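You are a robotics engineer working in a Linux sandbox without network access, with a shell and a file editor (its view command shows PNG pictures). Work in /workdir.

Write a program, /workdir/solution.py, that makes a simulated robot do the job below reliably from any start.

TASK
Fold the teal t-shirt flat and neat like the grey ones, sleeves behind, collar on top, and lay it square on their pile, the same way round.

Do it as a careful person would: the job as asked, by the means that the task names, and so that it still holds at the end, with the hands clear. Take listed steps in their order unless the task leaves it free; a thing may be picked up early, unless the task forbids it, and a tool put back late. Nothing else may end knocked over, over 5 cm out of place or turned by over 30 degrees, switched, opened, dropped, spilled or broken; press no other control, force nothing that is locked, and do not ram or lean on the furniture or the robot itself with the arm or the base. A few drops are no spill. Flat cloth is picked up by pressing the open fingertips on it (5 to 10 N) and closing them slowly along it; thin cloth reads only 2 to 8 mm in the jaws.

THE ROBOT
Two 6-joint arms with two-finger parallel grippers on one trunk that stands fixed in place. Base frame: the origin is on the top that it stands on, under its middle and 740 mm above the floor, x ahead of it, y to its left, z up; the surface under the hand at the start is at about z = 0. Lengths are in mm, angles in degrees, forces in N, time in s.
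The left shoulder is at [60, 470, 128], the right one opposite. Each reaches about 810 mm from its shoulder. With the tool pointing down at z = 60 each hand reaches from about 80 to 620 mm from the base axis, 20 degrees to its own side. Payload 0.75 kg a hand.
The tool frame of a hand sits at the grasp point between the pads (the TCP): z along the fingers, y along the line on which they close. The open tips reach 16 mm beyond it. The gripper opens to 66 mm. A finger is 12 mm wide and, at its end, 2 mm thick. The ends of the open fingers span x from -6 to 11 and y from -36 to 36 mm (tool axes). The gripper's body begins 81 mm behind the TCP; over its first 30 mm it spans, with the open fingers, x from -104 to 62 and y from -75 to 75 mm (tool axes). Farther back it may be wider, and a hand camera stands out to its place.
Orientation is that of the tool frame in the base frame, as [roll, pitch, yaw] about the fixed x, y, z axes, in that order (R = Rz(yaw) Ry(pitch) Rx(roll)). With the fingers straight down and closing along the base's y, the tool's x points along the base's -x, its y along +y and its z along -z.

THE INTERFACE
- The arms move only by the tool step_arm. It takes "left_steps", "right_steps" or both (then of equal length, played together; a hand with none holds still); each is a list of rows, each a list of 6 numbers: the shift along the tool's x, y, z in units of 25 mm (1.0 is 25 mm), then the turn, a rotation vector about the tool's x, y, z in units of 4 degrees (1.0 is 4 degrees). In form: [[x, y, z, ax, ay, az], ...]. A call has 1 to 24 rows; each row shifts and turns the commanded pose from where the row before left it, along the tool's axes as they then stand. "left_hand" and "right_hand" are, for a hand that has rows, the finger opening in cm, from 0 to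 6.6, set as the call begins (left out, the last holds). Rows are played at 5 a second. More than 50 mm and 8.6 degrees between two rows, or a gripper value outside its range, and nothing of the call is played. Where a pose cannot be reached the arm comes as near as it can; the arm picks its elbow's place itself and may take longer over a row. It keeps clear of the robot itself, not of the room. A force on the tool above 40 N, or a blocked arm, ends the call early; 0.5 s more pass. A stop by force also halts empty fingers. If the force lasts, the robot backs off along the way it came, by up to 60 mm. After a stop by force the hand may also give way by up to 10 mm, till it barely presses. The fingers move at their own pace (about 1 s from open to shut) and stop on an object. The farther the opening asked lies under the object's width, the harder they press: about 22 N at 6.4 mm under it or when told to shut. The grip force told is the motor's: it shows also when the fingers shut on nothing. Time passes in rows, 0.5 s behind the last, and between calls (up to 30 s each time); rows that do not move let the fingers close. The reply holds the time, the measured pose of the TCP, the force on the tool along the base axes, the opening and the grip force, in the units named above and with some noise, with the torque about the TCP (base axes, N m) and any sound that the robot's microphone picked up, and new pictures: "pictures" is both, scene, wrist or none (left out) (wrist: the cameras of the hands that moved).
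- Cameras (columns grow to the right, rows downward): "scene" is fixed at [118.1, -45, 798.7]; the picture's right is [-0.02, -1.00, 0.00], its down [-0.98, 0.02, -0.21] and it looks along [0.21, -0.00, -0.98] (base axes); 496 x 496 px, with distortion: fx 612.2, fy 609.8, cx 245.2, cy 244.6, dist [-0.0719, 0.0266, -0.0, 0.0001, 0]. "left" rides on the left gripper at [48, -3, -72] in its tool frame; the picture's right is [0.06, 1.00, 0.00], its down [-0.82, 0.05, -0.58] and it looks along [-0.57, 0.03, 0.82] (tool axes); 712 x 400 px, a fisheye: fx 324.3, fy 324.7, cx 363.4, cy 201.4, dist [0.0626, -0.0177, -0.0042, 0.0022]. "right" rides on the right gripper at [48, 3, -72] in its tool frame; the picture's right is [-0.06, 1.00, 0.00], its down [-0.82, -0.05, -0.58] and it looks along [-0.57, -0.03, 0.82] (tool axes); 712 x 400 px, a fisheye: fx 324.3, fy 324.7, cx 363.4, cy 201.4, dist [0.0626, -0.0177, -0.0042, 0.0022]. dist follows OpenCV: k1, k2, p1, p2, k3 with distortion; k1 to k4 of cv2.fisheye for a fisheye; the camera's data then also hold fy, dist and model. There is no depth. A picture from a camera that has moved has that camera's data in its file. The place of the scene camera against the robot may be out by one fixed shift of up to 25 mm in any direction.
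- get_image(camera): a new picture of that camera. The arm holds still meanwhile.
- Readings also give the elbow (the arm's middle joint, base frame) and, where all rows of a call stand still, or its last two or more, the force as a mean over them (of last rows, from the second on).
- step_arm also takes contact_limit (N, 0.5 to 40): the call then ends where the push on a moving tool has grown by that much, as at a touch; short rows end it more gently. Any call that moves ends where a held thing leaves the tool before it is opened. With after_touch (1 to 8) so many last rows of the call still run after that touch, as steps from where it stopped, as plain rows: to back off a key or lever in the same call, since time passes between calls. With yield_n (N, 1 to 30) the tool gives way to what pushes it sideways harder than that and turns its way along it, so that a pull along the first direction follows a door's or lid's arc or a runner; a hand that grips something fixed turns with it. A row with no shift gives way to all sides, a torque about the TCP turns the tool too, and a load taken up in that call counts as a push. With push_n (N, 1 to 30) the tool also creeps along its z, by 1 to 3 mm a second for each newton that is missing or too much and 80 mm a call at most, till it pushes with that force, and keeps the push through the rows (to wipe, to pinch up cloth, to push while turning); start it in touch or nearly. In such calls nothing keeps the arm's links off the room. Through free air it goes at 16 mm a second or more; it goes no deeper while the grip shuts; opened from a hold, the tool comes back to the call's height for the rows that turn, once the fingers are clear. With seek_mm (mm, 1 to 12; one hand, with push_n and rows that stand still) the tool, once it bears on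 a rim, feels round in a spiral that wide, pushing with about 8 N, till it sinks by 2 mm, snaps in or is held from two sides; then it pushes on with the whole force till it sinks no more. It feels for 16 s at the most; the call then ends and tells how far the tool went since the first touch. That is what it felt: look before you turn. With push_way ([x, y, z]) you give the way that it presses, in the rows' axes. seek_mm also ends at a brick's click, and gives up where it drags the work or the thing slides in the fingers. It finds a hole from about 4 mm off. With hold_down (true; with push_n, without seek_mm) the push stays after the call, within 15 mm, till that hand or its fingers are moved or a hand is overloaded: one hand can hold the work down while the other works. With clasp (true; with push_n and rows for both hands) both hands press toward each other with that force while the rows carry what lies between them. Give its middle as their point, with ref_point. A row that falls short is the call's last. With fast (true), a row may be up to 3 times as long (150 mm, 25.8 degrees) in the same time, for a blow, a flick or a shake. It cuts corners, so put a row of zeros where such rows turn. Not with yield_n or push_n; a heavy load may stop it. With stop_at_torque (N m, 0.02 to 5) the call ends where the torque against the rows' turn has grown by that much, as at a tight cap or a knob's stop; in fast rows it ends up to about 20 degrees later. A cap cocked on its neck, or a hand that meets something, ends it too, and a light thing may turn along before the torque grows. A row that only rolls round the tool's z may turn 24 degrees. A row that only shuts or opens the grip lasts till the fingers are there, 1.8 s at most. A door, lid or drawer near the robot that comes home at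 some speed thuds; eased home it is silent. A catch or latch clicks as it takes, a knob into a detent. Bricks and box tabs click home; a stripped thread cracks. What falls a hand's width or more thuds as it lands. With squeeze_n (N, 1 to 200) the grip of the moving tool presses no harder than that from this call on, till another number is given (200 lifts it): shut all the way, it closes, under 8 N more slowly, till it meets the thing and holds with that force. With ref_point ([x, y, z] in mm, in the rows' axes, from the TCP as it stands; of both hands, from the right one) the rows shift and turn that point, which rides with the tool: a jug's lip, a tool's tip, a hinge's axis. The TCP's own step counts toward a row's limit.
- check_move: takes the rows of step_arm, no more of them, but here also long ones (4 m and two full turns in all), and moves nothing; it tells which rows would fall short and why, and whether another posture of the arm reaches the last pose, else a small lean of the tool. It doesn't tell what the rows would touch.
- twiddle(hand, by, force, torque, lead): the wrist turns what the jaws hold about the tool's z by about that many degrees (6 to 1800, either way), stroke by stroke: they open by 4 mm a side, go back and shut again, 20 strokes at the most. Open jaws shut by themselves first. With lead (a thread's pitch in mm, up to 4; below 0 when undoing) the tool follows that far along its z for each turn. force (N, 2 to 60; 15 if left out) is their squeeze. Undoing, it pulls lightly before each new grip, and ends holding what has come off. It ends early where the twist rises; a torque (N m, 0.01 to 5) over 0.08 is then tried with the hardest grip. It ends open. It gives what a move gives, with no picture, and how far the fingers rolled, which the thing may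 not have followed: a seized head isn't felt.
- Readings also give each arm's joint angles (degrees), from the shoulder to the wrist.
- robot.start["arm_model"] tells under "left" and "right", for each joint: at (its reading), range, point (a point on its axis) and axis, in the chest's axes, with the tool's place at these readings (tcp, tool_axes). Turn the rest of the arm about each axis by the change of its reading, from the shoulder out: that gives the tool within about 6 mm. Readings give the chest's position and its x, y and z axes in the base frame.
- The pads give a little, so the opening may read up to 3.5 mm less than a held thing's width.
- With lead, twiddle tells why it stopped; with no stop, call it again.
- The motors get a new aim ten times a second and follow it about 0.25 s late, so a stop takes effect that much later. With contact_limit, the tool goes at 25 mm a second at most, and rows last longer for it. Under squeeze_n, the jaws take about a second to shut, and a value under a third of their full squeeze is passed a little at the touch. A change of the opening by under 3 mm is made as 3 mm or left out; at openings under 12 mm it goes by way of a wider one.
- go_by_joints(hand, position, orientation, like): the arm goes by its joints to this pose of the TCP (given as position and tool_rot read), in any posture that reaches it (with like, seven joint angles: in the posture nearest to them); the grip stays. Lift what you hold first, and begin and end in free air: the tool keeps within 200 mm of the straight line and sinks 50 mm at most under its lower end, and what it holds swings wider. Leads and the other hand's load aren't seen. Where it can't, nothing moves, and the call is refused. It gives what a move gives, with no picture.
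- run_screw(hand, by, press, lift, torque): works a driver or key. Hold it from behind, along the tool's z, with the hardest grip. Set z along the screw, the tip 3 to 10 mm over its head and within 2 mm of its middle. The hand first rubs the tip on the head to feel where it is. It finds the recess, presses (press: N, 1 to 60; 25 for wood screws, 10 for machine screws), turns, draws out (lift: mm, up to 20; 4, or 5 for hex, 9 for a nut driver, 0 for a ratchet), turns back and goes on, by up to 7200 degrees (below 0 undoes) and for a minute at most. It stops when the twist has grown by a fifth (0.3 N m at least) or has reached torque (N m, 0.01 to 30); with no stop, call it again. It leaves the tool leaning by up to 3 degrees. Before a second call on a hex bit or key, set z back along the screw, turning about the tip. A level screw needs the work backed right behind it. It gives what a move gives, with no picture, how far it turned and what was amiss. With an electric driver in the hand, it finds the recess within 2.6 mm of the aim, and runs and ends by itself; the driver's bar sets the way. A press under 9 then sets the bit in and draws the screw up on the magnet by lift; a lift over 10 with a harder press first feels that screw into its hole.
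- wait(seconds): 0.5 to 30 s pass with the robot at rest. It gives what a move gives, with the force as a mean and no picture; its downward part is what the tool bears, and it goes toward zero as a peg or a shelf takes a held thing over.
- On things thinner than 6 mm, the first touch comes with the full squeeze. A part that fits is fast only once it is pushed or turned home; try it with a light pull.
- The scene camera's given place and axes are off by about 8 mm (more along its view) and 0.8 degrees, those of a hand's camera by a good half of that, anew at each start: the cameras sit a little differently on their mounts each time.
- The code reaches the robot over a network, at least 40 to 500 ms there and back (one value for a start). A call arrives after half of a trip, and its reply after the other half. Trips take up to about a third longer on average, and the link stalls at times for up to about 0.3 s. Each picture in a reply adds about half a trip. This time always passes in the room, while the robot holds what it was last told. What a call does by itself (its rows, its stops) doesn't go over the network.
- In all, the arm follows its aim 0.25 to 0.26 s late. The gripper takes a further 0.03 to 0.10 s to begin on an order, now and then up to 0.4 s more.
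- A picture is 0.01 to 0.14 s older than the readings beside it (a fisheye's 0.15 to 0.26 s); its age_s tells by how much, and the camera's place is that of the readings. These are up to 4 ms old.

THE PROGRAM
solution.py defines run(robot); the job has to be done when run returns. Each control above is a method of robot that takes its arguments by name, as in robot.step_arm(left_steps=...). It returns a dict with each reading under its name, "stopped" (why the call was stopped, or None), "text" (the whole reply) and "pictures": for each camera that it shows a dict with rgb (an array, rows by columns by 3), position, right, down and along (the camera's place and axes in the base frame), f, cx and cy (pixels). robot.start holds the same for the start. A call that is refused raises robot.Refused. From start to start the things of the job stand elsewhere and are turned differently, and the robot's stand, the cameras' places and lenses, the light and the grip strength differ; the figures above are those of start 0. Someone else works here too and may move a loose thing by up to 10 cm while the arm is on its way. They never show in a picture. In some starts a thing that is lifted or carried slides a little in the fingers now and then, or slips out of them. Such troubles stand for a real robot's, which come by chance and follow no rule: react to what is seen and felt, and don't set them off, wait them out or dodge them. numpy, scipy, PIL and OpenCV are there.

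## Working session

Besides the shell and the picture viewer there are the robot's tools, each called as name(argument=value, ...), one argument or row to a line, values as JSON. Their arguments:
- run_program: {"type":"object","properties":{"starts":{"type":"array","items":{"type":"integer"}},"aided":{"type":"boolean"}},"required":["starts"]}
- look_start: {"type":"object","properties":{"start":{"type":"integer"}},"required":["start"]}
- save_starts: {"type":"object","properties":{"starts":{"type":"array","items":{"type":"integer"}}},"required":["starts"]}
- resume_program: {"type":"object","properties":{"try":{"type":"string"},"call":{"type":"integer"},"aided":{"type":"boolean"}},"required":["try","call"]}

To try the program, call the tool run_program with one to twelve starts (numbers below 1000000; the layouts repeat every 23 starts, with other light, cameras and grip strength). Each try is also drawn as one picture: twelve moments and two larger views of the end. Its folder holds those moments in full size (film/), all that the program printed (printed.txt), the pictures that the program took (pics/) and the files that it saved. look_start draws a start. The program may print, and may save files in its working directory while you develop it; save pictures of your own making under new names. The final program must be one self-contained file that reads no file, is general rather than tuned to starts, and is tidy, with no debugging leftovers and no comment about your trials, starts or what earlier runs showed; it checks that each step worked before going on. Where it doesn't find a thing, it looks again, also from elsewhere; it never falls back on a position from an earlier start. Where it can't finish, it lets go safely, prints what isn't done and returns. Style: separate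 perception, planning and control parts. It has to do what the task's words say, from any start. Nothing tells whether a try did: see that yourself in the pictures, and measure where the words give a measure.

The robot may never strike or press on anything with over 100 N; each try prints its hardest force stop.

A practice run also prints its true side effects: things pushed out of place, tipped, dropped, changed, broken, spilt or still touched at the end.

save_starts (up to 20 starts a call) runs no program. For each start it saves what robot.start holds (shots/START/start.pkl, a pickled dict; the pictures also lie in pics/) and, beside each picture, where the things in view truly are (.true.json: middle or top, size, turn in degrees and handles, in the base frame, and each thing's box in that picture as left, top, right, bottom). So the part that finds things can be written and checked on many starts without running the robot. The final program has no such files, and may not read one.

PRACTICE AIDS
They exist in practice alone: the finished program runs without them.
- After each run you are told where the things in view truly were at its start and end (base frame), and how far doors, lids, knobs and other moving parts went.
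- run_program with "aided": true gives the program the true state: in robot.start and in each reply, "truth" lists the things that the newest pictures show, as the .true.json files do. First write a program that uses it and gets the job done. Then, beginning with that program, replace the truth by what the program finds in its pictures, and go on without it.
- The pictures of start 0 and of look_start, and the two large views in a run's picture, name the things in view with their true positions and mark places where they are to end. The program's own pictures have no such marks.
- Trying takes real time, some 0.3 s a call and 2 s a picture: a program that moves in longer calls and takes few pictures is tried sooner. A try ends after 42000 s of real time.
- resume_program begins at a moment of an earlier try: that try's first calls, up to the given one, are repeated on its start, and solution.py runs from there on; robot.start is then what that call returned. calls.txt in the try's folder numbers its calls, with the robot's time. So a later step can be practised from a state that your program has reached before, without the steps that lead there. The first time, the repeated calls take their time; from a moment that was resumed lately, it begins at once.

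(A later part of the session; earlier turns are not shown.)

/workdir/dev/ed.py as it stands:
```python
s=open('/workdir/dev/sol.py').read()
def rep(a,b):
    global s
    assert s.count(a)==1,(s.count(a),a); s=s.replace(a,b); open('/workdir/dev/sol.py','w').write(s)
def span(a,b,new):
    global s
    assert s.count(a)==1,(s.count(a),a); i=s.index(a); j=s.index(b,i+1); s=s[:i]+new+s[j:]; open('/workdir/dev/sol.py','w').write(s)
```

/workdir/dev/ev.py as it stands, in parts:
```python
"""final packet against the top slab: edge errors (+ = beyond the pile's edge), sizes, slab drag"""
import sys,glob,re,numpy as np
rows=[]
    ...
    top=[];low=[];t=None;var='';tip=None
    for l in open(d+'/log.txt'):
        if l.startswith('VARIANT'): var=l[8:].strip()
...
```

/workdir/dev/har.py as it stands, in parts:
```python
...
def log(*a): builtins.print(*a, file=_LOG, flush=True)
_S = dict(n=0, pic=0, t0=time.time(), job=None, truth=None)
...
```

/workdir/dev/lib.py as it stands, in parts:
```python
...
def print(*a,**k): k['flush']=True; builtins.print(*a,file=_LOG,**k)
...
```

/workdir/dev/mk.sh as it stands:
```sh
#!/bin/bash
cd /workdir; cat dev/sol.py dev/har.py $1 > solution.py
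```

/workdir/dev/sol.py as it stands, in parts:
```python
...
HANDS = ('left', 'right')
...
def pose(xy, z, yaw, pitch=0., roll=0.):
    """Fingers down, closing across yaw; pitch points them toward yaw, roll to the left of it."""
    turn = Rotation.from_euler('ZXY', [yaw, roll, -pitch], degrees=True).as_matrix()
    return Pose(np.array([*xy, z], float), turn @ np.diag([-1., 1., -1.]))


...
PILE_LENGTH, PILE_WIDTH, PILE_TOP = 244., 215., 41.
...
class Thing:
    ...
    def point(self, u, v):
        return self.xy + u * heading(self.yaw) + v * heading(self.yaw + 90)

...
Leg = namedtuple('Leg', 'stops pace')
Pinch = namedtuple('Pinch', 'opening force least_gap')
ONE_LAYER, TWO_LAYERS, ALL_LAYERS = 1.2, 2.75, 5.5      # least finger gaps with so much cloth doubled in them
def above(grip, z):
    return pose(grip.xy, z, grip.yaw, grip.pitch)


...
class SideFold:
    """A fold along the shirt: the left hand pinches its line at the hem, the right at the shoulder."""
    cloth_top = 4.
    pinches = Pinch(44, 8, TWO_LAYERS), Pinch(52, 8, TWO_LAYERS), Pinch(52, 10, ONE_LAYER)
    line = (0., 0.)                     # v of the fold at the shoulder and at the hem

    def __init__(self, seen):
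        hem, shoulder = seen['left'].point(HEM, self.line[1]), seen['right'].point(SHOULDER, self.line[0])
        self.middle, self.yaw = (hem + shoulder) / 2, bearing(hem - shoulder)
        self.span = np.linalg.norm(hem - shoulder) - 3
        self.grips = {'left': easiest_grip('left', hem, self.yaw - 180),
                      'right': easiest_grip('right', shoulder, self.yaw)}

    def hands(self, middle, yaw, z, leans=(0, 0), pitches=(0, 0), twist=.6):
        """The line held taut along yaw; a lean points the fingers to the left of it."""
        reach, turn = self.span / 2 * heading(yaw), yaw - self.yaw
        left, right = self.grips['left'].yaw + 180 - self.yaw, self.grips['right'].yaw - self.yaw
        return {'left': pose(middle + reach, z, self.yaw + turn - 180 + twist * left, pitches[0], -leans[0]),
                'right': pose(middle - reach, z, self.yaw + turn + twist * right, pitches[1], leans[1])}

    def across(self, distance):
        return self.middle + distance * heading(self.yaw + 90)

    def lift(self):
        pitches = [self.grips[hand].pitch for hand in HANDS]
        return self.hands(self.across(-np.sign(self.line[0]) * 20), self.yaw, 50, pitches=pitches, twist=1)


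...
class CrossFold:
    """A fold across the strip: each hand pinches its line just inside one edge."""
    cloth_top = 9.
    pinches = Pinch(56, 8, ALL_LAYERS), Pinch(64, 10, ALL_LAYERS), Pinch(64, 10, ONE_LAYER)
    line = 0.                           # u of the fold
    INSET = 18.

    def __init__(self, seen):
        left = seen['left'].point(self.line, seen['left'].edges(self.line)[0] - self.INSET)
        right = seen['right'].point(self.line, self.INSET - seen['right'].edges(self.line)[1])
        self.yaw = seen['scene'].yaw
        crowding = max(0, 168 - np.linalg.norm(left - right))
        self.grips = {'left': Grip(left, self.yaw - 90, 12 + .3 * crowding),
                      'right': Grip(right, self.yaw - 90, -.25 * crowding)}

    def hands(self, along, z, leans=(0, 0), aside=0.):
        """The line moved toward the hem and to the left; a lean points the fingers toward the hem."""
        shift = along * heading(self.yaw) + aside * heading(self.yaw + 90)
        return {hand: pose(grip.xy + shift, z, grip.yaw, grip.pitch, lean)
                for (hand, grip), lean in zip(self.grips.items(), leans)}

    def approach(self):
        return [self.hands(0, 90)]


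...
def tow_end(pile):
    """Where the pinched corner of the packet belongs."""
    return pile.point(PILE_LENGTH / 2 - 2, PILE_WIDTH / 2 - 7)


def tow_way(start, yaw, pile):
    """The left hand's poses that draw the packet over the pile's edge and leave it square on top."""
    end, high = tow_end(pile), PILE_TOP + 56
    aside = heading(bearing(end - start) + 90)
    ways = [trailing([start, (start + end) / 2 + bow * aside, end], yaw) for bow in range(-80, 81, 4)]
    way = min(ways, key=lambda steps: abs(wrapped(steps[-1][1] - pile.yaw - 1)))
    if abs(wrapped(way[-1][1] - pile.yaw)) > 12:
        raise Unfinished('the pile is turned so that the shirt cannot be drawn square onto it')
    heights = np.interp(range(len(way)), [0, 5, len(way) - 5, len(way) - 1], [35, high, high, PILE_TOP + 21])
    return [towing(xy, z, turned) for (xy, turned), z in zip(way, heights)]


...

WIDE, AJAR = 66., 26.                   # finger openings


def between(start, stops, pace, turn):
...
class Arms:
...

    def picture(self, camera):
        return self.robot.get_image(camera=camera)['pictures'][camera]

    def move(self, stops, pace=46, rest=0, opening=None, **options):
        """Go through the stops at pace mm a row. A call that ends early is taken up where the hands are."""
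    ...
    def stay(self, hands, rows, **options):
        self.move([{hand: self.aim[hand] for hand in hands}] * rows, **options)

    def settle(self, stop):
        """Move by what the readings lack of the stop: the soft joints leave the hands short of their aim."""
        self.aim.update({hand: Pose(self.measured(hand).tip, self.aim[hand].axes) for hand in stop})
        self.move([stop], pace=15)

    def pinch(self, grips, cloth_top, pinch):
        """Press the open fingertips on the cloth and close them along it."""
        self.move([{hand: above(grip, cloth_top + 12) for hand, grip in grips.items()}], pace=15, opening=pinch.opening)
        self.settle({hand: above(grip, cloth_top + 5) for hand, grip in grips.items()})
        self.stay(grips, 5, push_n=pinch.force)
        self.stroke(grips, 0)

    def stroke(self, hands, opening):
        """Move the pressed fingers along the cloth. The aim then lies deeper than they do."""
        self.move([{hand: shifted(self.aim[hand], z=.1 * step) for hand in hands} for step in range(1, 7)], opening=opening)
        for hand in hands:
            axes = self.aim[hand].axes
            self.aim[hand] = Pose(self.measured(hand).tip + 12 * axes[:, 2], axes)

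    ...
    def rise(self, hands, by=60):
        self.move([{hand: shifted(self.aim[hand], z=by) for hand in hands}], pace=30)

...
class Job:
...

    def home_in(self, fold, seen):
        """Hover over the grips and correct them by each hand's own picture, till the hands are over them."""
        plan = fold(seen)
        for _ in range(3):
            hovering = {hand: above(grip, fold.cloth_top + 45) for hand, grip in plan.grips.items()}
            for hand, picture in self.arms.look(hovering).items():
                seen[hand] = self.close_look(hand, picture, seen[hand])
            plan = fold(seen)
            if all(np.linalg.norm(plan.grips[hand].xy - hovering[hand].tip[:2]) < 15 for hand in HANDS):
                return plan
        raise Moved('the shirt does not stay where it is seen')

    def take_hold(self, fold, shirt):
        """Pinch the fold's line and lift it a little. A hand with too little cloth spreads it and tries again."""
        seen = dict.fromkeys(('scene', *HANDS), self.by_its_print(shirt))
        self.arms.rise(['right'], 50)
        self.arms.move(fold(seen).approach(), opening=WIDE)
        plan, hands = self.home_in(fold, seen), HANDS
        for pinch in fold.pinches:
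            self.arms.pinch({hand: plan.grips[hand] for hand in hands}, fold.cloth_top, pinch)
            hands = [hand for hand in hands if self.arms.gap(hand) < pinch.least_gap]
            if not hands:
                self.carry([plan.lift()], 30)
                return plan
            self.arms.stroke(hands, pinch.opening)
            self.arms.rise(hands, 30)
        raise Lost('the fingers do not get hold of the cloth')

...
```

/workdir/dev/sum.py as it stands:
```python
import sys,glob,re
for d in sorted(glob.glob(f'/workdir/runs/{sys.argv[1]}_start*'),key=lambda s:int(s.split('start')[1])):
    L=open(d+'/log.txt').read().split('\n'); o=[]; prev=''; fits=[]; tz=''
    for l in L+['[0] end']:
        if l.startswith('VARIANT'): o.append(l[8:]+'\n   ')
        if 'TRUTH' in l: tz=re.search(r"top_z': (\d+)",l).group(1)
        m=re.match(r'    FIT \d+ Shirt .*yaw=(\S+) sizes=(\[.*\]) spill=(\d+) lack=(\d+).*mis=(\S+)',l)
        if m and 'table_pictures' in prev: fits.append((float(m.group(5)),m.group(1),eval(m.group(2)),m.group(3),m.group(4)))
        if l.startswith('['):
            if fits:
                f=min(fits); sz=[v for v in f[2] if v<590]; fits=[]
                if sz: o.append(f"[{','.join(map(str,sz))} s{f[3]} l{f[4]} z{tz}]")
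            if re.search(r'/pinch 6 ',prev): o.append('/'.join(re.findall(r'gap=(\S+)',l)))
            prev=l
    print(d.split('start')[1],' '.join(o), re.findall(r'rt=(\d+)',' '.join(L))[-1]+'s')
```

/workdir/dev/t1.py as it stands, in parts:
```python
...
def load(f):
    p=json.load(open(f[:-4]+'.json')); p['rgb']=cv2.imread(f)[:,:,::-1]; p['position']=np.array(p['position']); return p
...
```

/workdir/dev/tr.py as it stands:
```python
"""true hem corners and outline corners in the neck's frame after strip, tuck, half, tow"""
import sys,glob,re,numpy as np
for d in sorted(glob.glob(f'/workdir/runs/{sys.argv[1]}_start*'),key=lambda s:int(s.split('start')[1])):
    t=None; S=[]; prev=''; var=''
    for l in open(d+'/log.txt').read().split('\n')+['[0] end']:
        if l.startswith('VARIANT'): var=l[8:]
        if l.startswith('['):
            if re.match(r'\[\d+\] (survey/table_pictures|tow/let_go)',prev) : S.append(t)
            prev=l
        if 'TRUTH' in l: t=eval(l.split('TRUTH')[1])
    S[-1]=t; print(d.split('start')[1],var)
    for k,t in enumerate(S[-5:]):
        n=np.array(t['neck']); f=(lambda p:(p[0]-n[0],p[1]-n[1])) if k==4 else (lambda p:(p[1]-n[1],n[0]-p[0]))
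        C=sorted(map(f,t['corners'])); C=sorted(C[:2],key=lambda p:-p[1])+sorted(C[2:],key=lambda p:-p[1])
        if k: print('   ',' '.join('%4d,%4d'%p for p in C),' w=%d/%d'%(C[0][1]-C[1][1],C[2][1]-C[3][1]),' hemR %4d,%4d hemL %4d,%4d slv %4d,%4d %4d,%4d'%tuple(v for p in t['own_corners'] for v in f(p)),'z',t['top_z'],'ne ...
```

View /workdir/tmp/o.png

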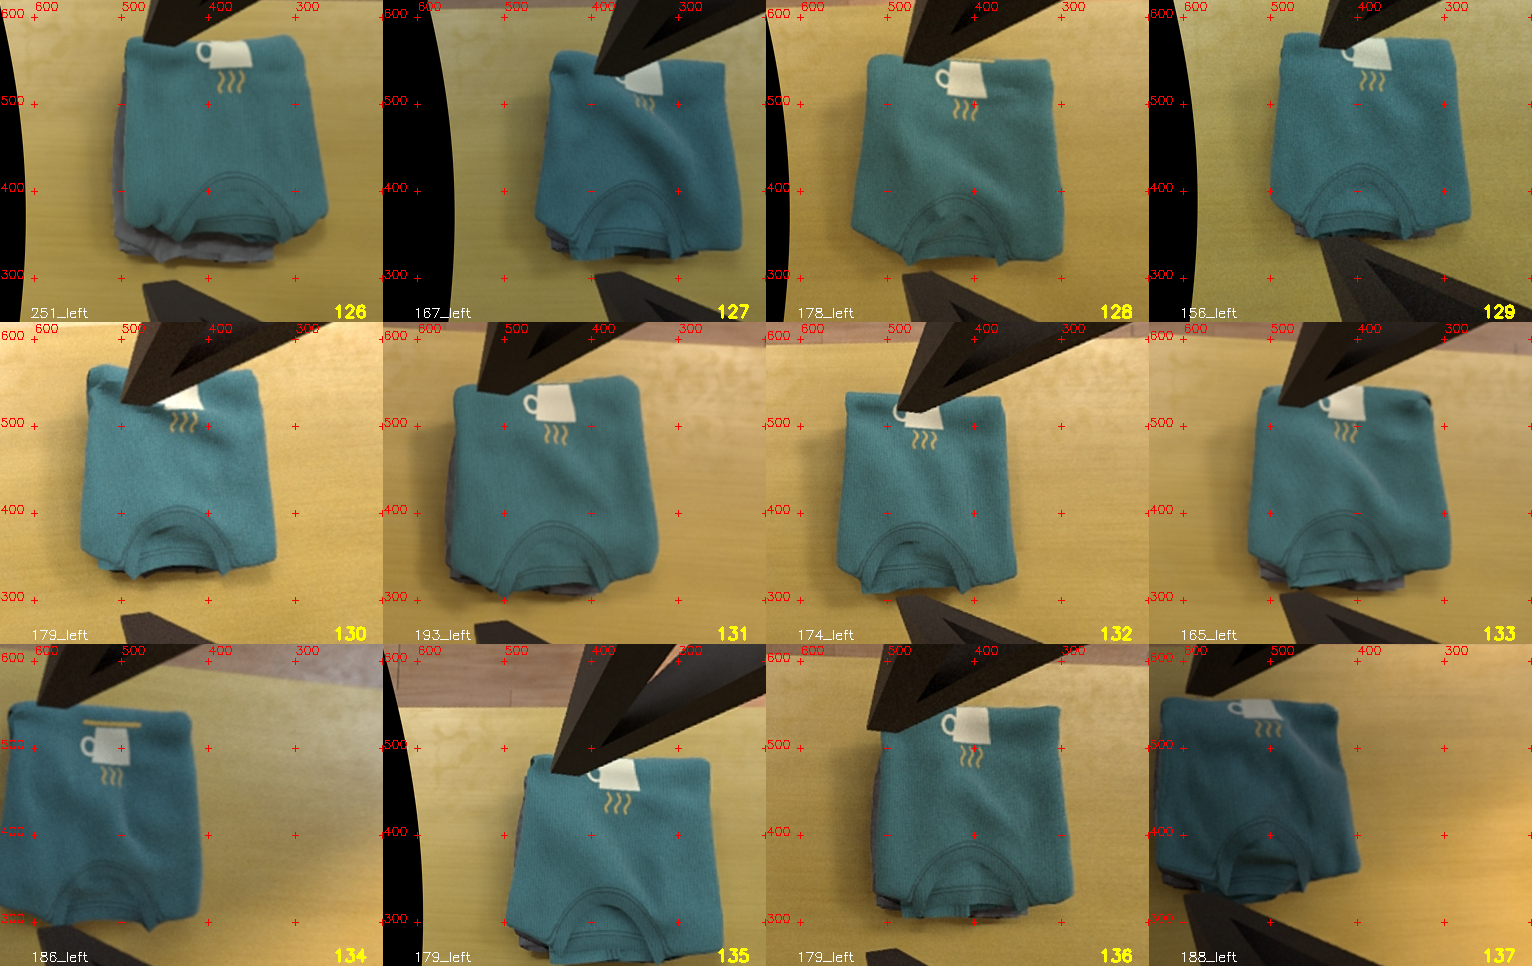

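```bash
cd /workdir; python3 - <<'E'
import numpy as np
D=np.load('tmp/pt.npy'); D=D[~((D[:,0]==126)&(D[:,2]==0))]; g=D[:,-1]
for h in (0,1):
  for f in (4,8,13): print('hand',h,'force',f,'Fz',np.sort(D[(D[:,5]==f)&(D[:,2]==h),7]).astype(int))
for op in (52,64):
  for roll in (-4,0,4):
    for h in (0,1):
      m=(D[:,7]>=5)&(D[:,4]==op)&(D[:,6]==roll)&(D[:,2]==h); print(op,roll,'lr'[h],np.sort(g[m]))
E
grep -n "pinch\|stroke\|settle\|rise" runs/046_start131/log.txt | sed -n '9,16p;24,40p' | sed 's/rt=[0-9]* //;s/gf=[0-9.]* //g' | cut -c1-190
```

```text
hand 0 force 4 Fz [ 0  1  1  1  1  1  1  1  1  2  2  2  2  3  3  4  4  6  6  7  7  7  7  8
  8  9 10]
hand 0 force 8 Fz [ 1  1  1  1  1  1  2  2  2  2  2  2  2  3  3  6  8  9 10 10 11 11 12 12]
hand 0 force 13 Fz [ 2  8  9 13 13 13 14 14 15 15 15 16 16 16 17]
hand 1 force 4 Fz [ 0  0  1  1  1  1  1  1  1  1  2  2  2  2  2  2  3  5  6  6  6  7  7  8
  8 10 11 11 11 12]
hand 1 force 8 Fz [ 1  1  1  1  1  2  2  2  2  2  2  7  8  8 10 10 10 10 11 11 11 11 11 13
 13 13]
hand 1 force 13 Fz [ 3 10 11 11 11 13 13 13 14 15 15 16 16 17 18 18 18 18 19]
52 -4 l [3.8 4.1 4.2 6.2]
52 -4 r [3.9 4.1 4.3 6.  6.1 6.2 6.3 6.5 6.7 7.  7.  7.6 8.2]
52 0 l [4.9 5.4 6.1 6.9 7.  8. ]
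52 0 r [4.5 4.6 4.6 4.9 5.  5.2 6.1 6.5 6.5 7. ]
52 4 l [2.5 3.  3.5 3.7 4.6 6.6]
52 4 r [6.1 6.1 6.4 7.8]
64 -4 l [4.3 6.5 6.6]
64 -4 r [5.4 6.  6.  6.2 6.5 6.7 7.8]
64 0 l [4.1 4.9 6.5 7.  7.  7.4 7.6 7.8]
64 0 r [4.3 4.3 5.8 6.5 6.5 6.5 6.6 7.2]
64 4 l [4.7 5.5 6.2 6.2 6.5 7.2]
64 4 r [5.4 7.2 7.3 7.4]
70:[34] take_hold/pinch 5 t=71.6 | l [321 110   3] F=[-1  2 13] gap=44.0 sl=0.0 M=0.23 | r [ 349 -322    2] F=[-3 -1 16] gap=44.2 sl=-0.4 M=-0.22
72:[35] pinch/stroke 6 t=78.6 | l [322 107   3] F=[ 1 -4 15] gap=4.5 sl=0.4 M=0.07 | r [ 349 -322    2] F=[-1  0 12] gap=7.0 sl=-0.4 M=-0.04
96:[46] take_hold/rise 2 t=101.9 | r [ 261 -148  105] F=[ 0  1 -2] gap=66.0 sl=-1.6 M=-0.13
106:[51] take_hold/pinch 3 t=108.9 | l [159  34  29] F=[ 0 -1  2] gap=52.0 sl=-3.3 M=-0.05 | r [313  29  25] F=[-4 -8  0] gap=52.0 sl=-3.5 M=-0.11
107:[52] pinch/settle 2 t=110.2 | l [159  31  12] F=[-1  0  2] gap=52.0 sl=-3.2 M=-0.13 | r [316  35  14] F=[-3 -8  0] gap=52.0 sl=-4.1 M=-0.14
109:[53] take_hold/pinch 5 t=112.2 | l [161  26   6] F=[-2  2 12] gap=52.2 sl=-4.1 M=-0.46 | r [317  36   5] F=[ 1  3 11] gap=51.5 sl=-3.3 M=-0.09
111:[54] pinch/stroke 6 t=119.1 | l [164  26   4] F=[-1  2  9] gap=6.2 sl=-4.3 M=0.11 | r [317  36   5] F=[-1 -4 10] gap=6.0 sl=-2.9 M=-0.13
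114:[55] take_hold/stroke 6 t=122.8 | l [164  24   6] F=[ 0 -3 12] gap=51.0 sl=-4.6 M=-0.27 | r [318  35   5] F=[-3 -4  6] gap=52.0 sl=-3.2 M=-0.19
129:[63] take_hold/pinch 1 t=136.5 | l [158  31  33] F=[-1  4 -1] gap=52.0 sl=4.7 M=0.11 | r [317  34  26] F=[ 4  7 -1] gap=52.5 sl=1.7 M=0.13
130:[64] pinch/settle 2 t=137.9 | l [158  26  19] F=[ 0 -1  2] gap=52.0 sl=4.4 M=-0.14 | r [317  35  19] F=[4 6 1] gap=52.5 sl=2.1 M=0.10
131:[65] take_hold/pinch 5 t=139.8 | l [161  25   5] F=[-1  0  6] gap=52.0 sl=4.1 M=-0.03 | r [318  37  10] F=[2 2 2] gap=52.5 sl=2.9 M=0.15
133:[66] pinch/stroke 6 t=146.6 | l [163  25   4] F=[ 1 -4  6] gap=3.0 sl=3.6 M=-0.03 | r [317  36   9] F=[0 1 0] gap=2.5 sl=2.9 M=0.10
136:[67] take_hold/stroke 6 t=149.3 | l [164  25   5] F=[-1  0 11] gap=51.8 sl=3.6 M=0.36 | r [318  36   8] F=[-1 -3  0] gap=52.0 sl=3.0 M=-0.05
138:[68] take_hold/rise 1 t=150.6 | l [163  33  18] F=[ 1  0 -3] gap=52.2 sl=6.1 M=0.11 | r [315  33  25] F=[ 0  0 -2] gap=52.0 sl=1.8 M=-0.13
144:[72] take_hold/pinch 3 t=154.9 | l [155  30  32] F=[ 0 -1  2] gap=56.0 sl=0.3 M=-0.13 | r [319  35  42] F=[1 0 2] gap=56.0 sl=-0.4 M=0.09
145:[73] pinch/settle 2 t=156.3 | l [160  30  13] F=[ 0 -1  1] gap=56.0 sl=0.2 M=-0.12 | r [318  34  15] F=[0 2 2] gap=56.0 sl=-0.4 M=0.10
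146:[74] take_hold/pinch 5 t=158.2 | l [163  28   4] F=[-2  1 10] gap=56.0 sl=-0.2 M=-0.35 | r [318  35   5] F=[-1 -2  8] gap=56.0 sl=-0.2 M=0.26
148:[75] pinch/stroke 6 t=165.1 | l [167  28   3] F=[-1  2 10] gap=2.0 sl=-0.4 M=0.02 | r [318  36   5] F=[-2 -4  7] gap=7.2 sl=-0.0 M=0.02
150:[76] take_hold/stroke 6 t=167.8 | l [167  28   3] F=[0 1 9] gap=55.5 sl=-0.3 M=-0.07
152:[77] take_hold/rise 1 t=169.0 | l [165  35  13] F=[ 0  0 -2] gap=55.8 sl=2.3 M=0.16
154:[78] take_hold/pinch 1 t=170.7 | l [155  32  17] F=[ 1 -5  0] gap=63.8 sl=1.5 M=-0.07
155:[79] pinch/settle 1 t=171.8 | l [159  33  17] F=[0 1 0] gap=63.8 sl=1.4 M=-0.12
156:[80] take_hold/pinch 5 t=173.6 | l [164  28   6] F=[ 1 -1  2] gap=63.8 sl=0.2 M=-0.10
157:[81] pinch/stroke 6 t=180.6 | l [165  28   4] F=[ 0 -1  2] gap=2.2 sl=0.2 M=0.08
159:[82] take_hold/stroke 6 t=183.6 | l [166  29   4] F=[0 1 4] gap=63.5 sl=0.6 M=0.22
```

```bash
cd /workdir; python3 - <<'E'
import glob,cv2,numpy as np
R=[]
for s in (126,131,137,133):
    F=sorted(glob.glob(f'/workdir/runs/046_start{s}/pics/*_left.png')); print(s,[f[-12:-9] for f in F])
    R.append(np.hstack([cv2.resize(np.clip(cv2.imread(f)[:330,110:610]*1.4,0,255).astype(np.uint8),None,fx=.75,fy=.75) for f in F[2:4]+F[-4:-2]]))
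cv2.imwrite('/workdir/tmp/o.png',np.vstack(R))
E
python3 dev/tr.py 046 | sed 's/ slv.*z / z /' | awk '/^1/{p=($1==126||$1==131||$1==132||$1==134||$1==127)} p'
```

```text
126 ['000', '012', '039', '063', '090', '127', '151', '180', '182', '184', '186', '197', '220', '245', '251']
131 ['000', '012', '039', '064', '090', '121', '123', '126', '137', '161', '188', '193']
137 ['000', '010', '035', '058', '085', '116', '118', '121', '123', '132', '156', '183', '188']
133 ['000', '012', '039', '064', '090', '107', '109', '112', '123', '147', '160', '165']
126 
       2,  96    9, -84  445, 121  438, -64  w=180/185  hemR  443,  31 hemL  451,  66 z 30 neck [275, -311]
       9,  96   11, -94  359, 102  377, -75  w=190/177  hemR  305,  -8 hemL  317,  23 z 40 neck [258, -289]
      -7, 116   17, -88  161, 131  186, -54  w=204/185  hemR   73,  14 hemL   19,  50 z 66 neck [319, 86]
       9, 118   18,-103  205, 119  220, -61  w=221/180  hemR   61,  -9 hemL   19,  32 z 75 neck [357, 378]
127 
      12, 109   17,-102  459, 111  476, -73  w=211/184  hemR  473,  12 hemL  454,  93 z 32 neck [256, -344]
      12, 108   16,-103  354, 108  358, -76  w=211/184  hemR  281, -31 hemL  258,  81 z 45 neck [258, -301]
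      17, 116   15,-108  192,  91  202, -94  w=224/185  hemR   54, -46 hemL   16,  67 z 70 neck [276, 52]
     -18,  67   10,-134  222,  85  206, -98  w=201/183  hemR   38, -64 hemL  -15,  30 z 85 neck [337, 360]
131 
       9, 111   15,-100  467, 115  477, -66  w=211/181  hemR  466,  23 hemL  469,  51 z 24 neck [262, -352]
      11, 110   13,-102  352, 102  361, -79  w=212/181  hemR  289,   6 hemL  257,  49 z 37 neck [257, -313]
       2, 121   28,-103  188, 125  212, -65  w=224/190  hemR   88,  19 hemL   60,  62 z 62 neck [307, 35]
       8, 117   20,-106  211, 124  238, -62  w=223/186  hemR   58,  -7 hemL   51,  47 z 74 neck [332, 432]
132 
       3,  91   19,-108  469, 101  479, -54  w=199/155  hemR  463,  23 hemL  467,  33 z 26 neck [247, -343]
      -1,  93   26,-108  352, 105  356, -50  w=201/155  hemR  256,  12 hemL  263,  62 z 39 neck [263, -305]
     -10, 102   28,-105  189, 121  222, -56  w=207/177  hemR   74,  19 hemL   23,  53 z 62 neck [270, 43]
     -15,  65    8,-110  221,  81  212, -98  w=175/179  hemR   49, -15 hemL   -7,   5 z 82 neck [327, 478]
134 
       0, 108   21,-101  458, 146  475, -38  w=209/184  hemR  462,  55 hemL  456,  86 z 26 neck [276, -357]
       5, 110   19,-101  372, 127  380, -51  w=211/178  hemR  286,  16 hemL  307,  66 z 41 neck [272, -323]
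       6, 141   25,-102  210, 125  224, -68  w=243/193  hemR   68,  32 hemL   56,  78 z 70 neck [293, 25]
      18, 139   19,-105  240, 126  240, -72  w=244/198  hemR   78,  17 hemL   41,  40 z 81 neck [314, 485]
```

View /workdir/tmp/o.png

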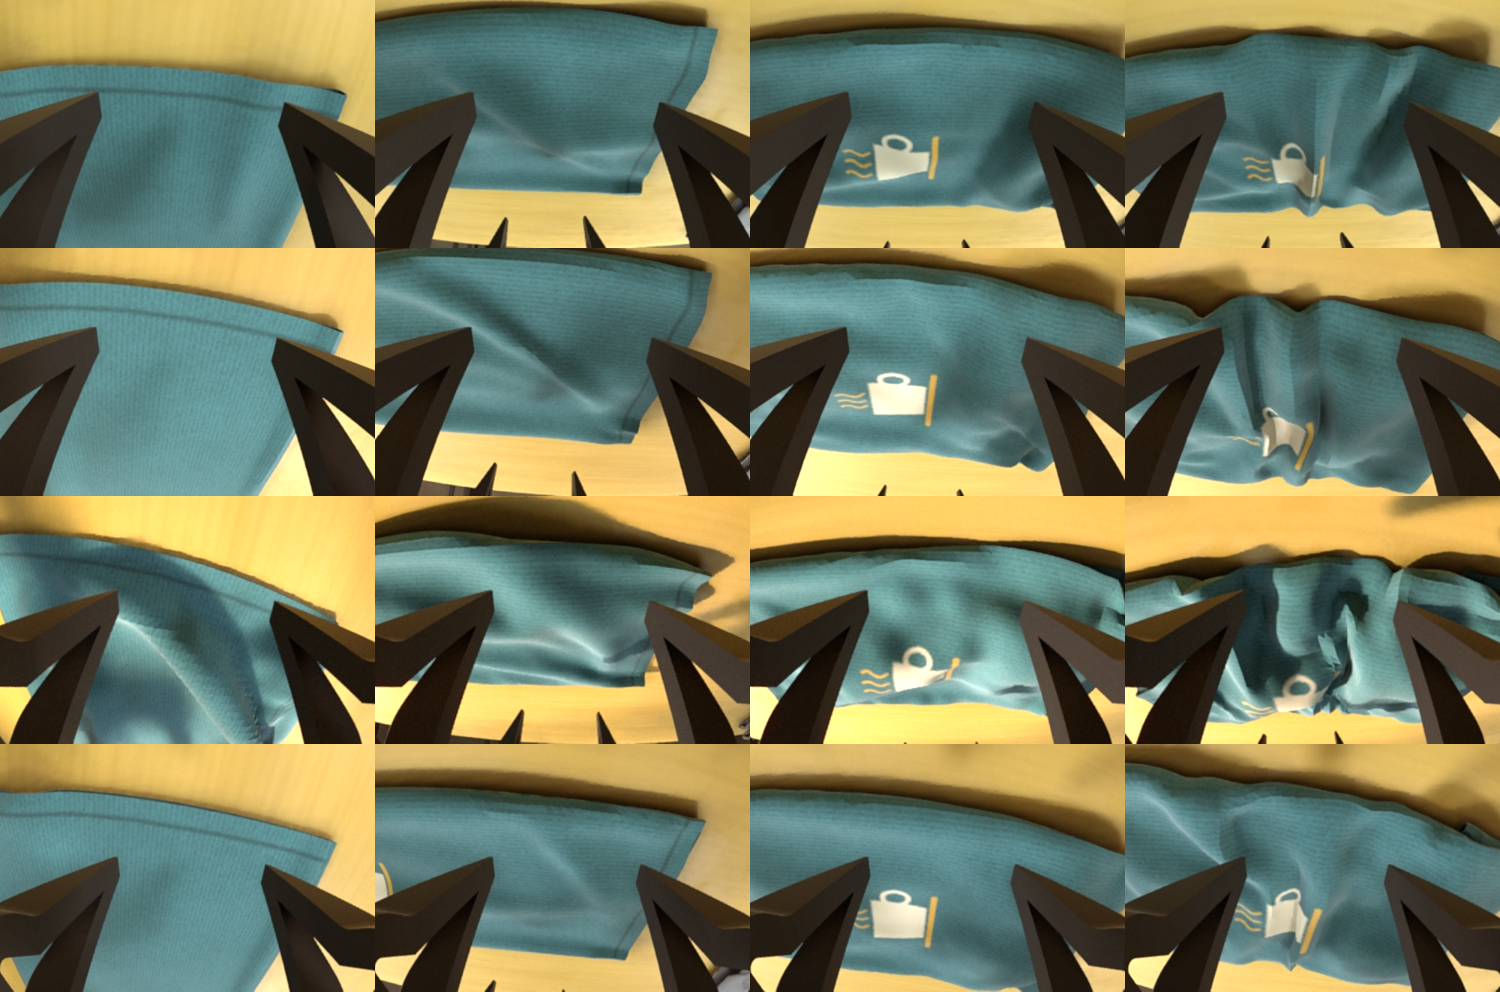

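```bash
cd /workdir; cat > dev/sv.py <<'E'
import glob,cv2,numpy as np,sys
R=[]
for d in sorted(glob.glob(f'/workdir/runs/{sys.argv[1]}_start*'),key=lambda s:int(s.split('start')[1])):
    im=cv2.resize(np.clip(cv2.imread(d+'/film.png')[740:880,830:1090][::-1,::-1]*1.35,0,255).astype(np.uint8),None,fx=1.5,fy=1.5,interpolation=cv2.INTER_CUBIC)
    cv2.putText(im,d.split('start')[1],(5,200),0,.6,(0,0,255),2); R.append(im)
while len(R)%4: R.append(0*R[0])
cv2.imwrite('/workdir/tmp/o2.png',np.vstack([np.hstack(R[i:i+4]) for i in range(0,len(R),4)]))
E
python3 dev/sv.py 045
```

```text
(no output)
```

View /workdir/tmp/o2.png

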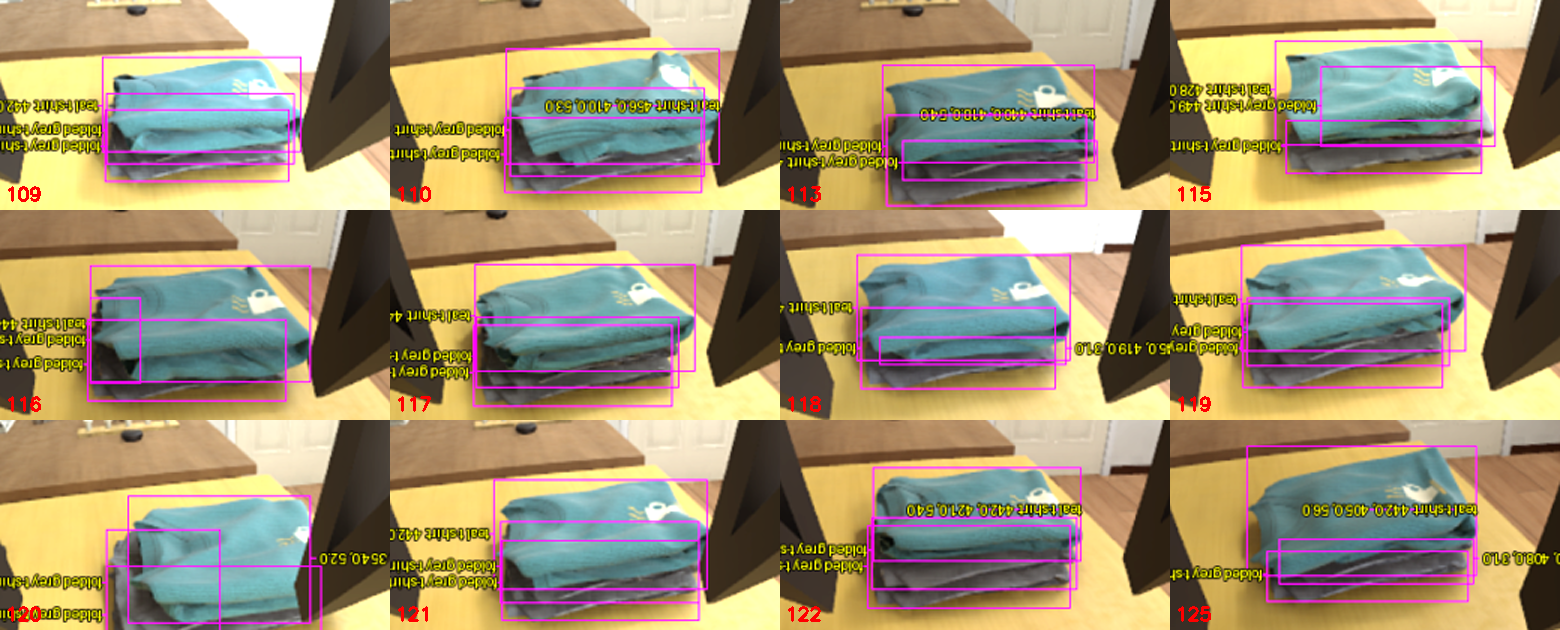

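```bash
cd /workdir; PYTHONPATH=dev python3 - <<'E'
from ed import *
rep("'opening force least_gap')","'opening least_gap')")
rep("Pinch(44, 8, TWO_LAYERS), Pinch(52, 8, TWO_LAYERS), Pinch(52, 10, ONE_LAYER)","Pinch(42, TWO_LAYERS), Pinch(52, TWO_LAYERS), Pinch(52, ONE_LAYER)")
rep("Pinch(56, 8, ALL_LAYERS), Pinch(64, 10, ALL_LAYERS), Pinch(64, 10, ONE_LAYER)","Pinch(62, ALL_LAYERS), Pinch(66, ALL_LAYERS), Pinch(66, ONE_LAYER)")
span("    def pinch(self, grips","    def stroke",'''    def pinch(self, grips, cloth_top, opening):
        """Press the open fingertips on the cloth till they are felt to bear, and close them along it."""
        self.move([{hand: above(grip, cloth_top + 12) for hand, grip in grips.items()}], pace=15, opening=opening)
        self.settle({hand: above(grip, cloth_top + 5) for hand, grip in grips.items()})
        idle = {hand: self.support(hand) for hand in grips}
        for _ in range(3):
            self.stay(idle, 6, push_n=PRESS)
            idle = {hand: force for hand, force in idle.items() if self.support(hand) - force < .6 * PRESS}
            if not idle:
                break
        self.stroke(grips, 0)

''')
rep('''    def picture(self, camera):''','''    def support(self, hand):
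        return self.reading[f'{hand}_force'][2]

    def picture(self, camera):''')
rep('''# finger openings
''','''# finger openings
PRESS = 9.                              # N on the cloth
''')
rep('''        plan, hands = self.home_in(fold, seen), HANDS
        for pinch in fold.pinches:
            self.arms.pinch({hand: plan.grips[hand] for hand in hands}, fold.cloth_top, pinch)''','''        hands = HANDS
        for pinch in fold.pinches:
            plan = self.home_in(fold, seen, hands)
            self.arms.pinch({hand: plan.grips[hand] for hand in hands}, fold.cloth_top, pinch.opening)''')
rep("def home_in(self, fold, seen):","def home_in(self, fold, seen, hands):")
rep("hovering = {hand: above(grip, fold.cloth_top + 45) for hand, grip in plan.grips.items()}","hovering = {hand: above(plan.grips[hand], fold.cloth_top + 45) for hand in hands}")
rep("< 15 for hand in HANDS):","< 15 for hand in hands):")
rep("            self.arms.rise(hands, 30)\n","            self.arms.rise(hands, 70)\n")
rep("pile.point(PILE_LENGTH / 2 - 2, PILE_WIDTH / 2 - 7)","pile.point(PILE_LENGTH / 2 - 8, PILE_WIDTH / 2 - 6)")
rep("steps[-1][1] - pile.yaw - 1)","steps[-1][1] - pile.yaw)")
E
cat > dev/x1.py <<'E'


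_inspect = Job.inspect
def _pat(self, seen, spot):
    _inspect(self, seen, spot); log('PATTING')
    pile = _S['pile']
    for v in (-55, 50):
        at = lambda z: {'left': pose(pile.point(92, v), z, pile.yaw)}
        self.arms.move([at(120)]); self.arms.move([at(66)], pace=20)
        self.arms.stay(['left'], 5, push_n=5); self.arms.rise(['left'], 70)
    _inspect(self, seen, spot)
Job.inspect = _pat
_tw = tow_way
def tow_way(start, yaw, pile):
    _S['pile'] = pile; return _tw(start, yaw, pile)
E
sed -i "s/    for l in open(d+'\/log.txt'):/    for l in open(d+'\/log.txt'):\n        if l.startswith('PATTING') and not os.environ.get('AFTER'): break/; s/^import sys,glob,re,numpy/import os,sys,glob,re,numpy/" dev/ev.py
sed -i "s#r'/pinch 6 ',prev): o.append('/'.join(re.findall(r'gap=(\\\\S+)',l)))#r'pinch/stroke',l): o.append('/'.join(re.findall(r'gap=(\\\\S+)',l)))#" dev/sum.py; grep -n "stroke" dev/sum.py
dev/mk.sh dev/x1.py; S=22 MISS=.1 python3 dev/fake.py | grep -v "true uv" | cut -c1-170 | tail -14; : > tmp/queue.txt
```

```text
13:            if re.search(r'pinch/stroke',l): o.append('/'.join(re.findall(r'gap=(\S+)',l)))
    FIT 40 Shirt xy=[305. 493.] yaw=-0.6 sizes=[112, 98, 97, 75, 235] spill=0 lack=0 area=40376 mis=0.000
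PATTING
[125]  12 t=178.2 rt=24 | l [516 450 132] F=[1 0 0] gap=66.0 gf=0.0 sl=0.0 M=-0.02
[126]  3 t=179.4 rt=24 | l [516 450  78] F=[1 0 0] gap=66.0 gf=0.0 sl=0.0 M=-0.02
[127]  5 t=181.0 rt=24 | l [516 450  78] F=[1 0 0] gap=66.0 gf=0.0 sl=0.0 M=-0.02
[128] rise 3 t=182.2 rt=24 | l [516 450 148] F=[1 0 0] gap=66.0 gf=0.0 sl=0.0 M=-0.02
[129]  3 t=183.4 rt=24 | l [515 555 132] F=[1 0 0] gap=66.0 gf=0.0 sl=0.0 M=-0.02
[130]  3 t=184.6 rt=24 | l [515 555  78] F=[1 0 0] gap=66.0 gf=0.0 sl=0.0 M=-0.02
[131]  5 t=186.2 rt=24 | l [515 555  78] F=[1 0 0] gap=66.0 gf=0.0 sl=0.0 M=-0.02
[132] rise 3 t=187.4 rt=24 | l [515 555 148] F=[1 0 0] gap=66.0 gf=0.0 sl=0.0 M=-0.02
[133] inspect/look 14 t=190.8 rt=24 | l [403 577 312] F=[1 0 0] gap=66.0 gf=0.0 sl=-0.0 M=0.02
[134] look/picture get_image t=190.8 rt=24
    FIT 41 Shirt xy=[305. 493.] yaw=-0.6 sizes=[112, 98, 97, 75, 235] spill=0 lack=0 area=40376 mis=0.000
The shirt is folded and lies on the pile.
```

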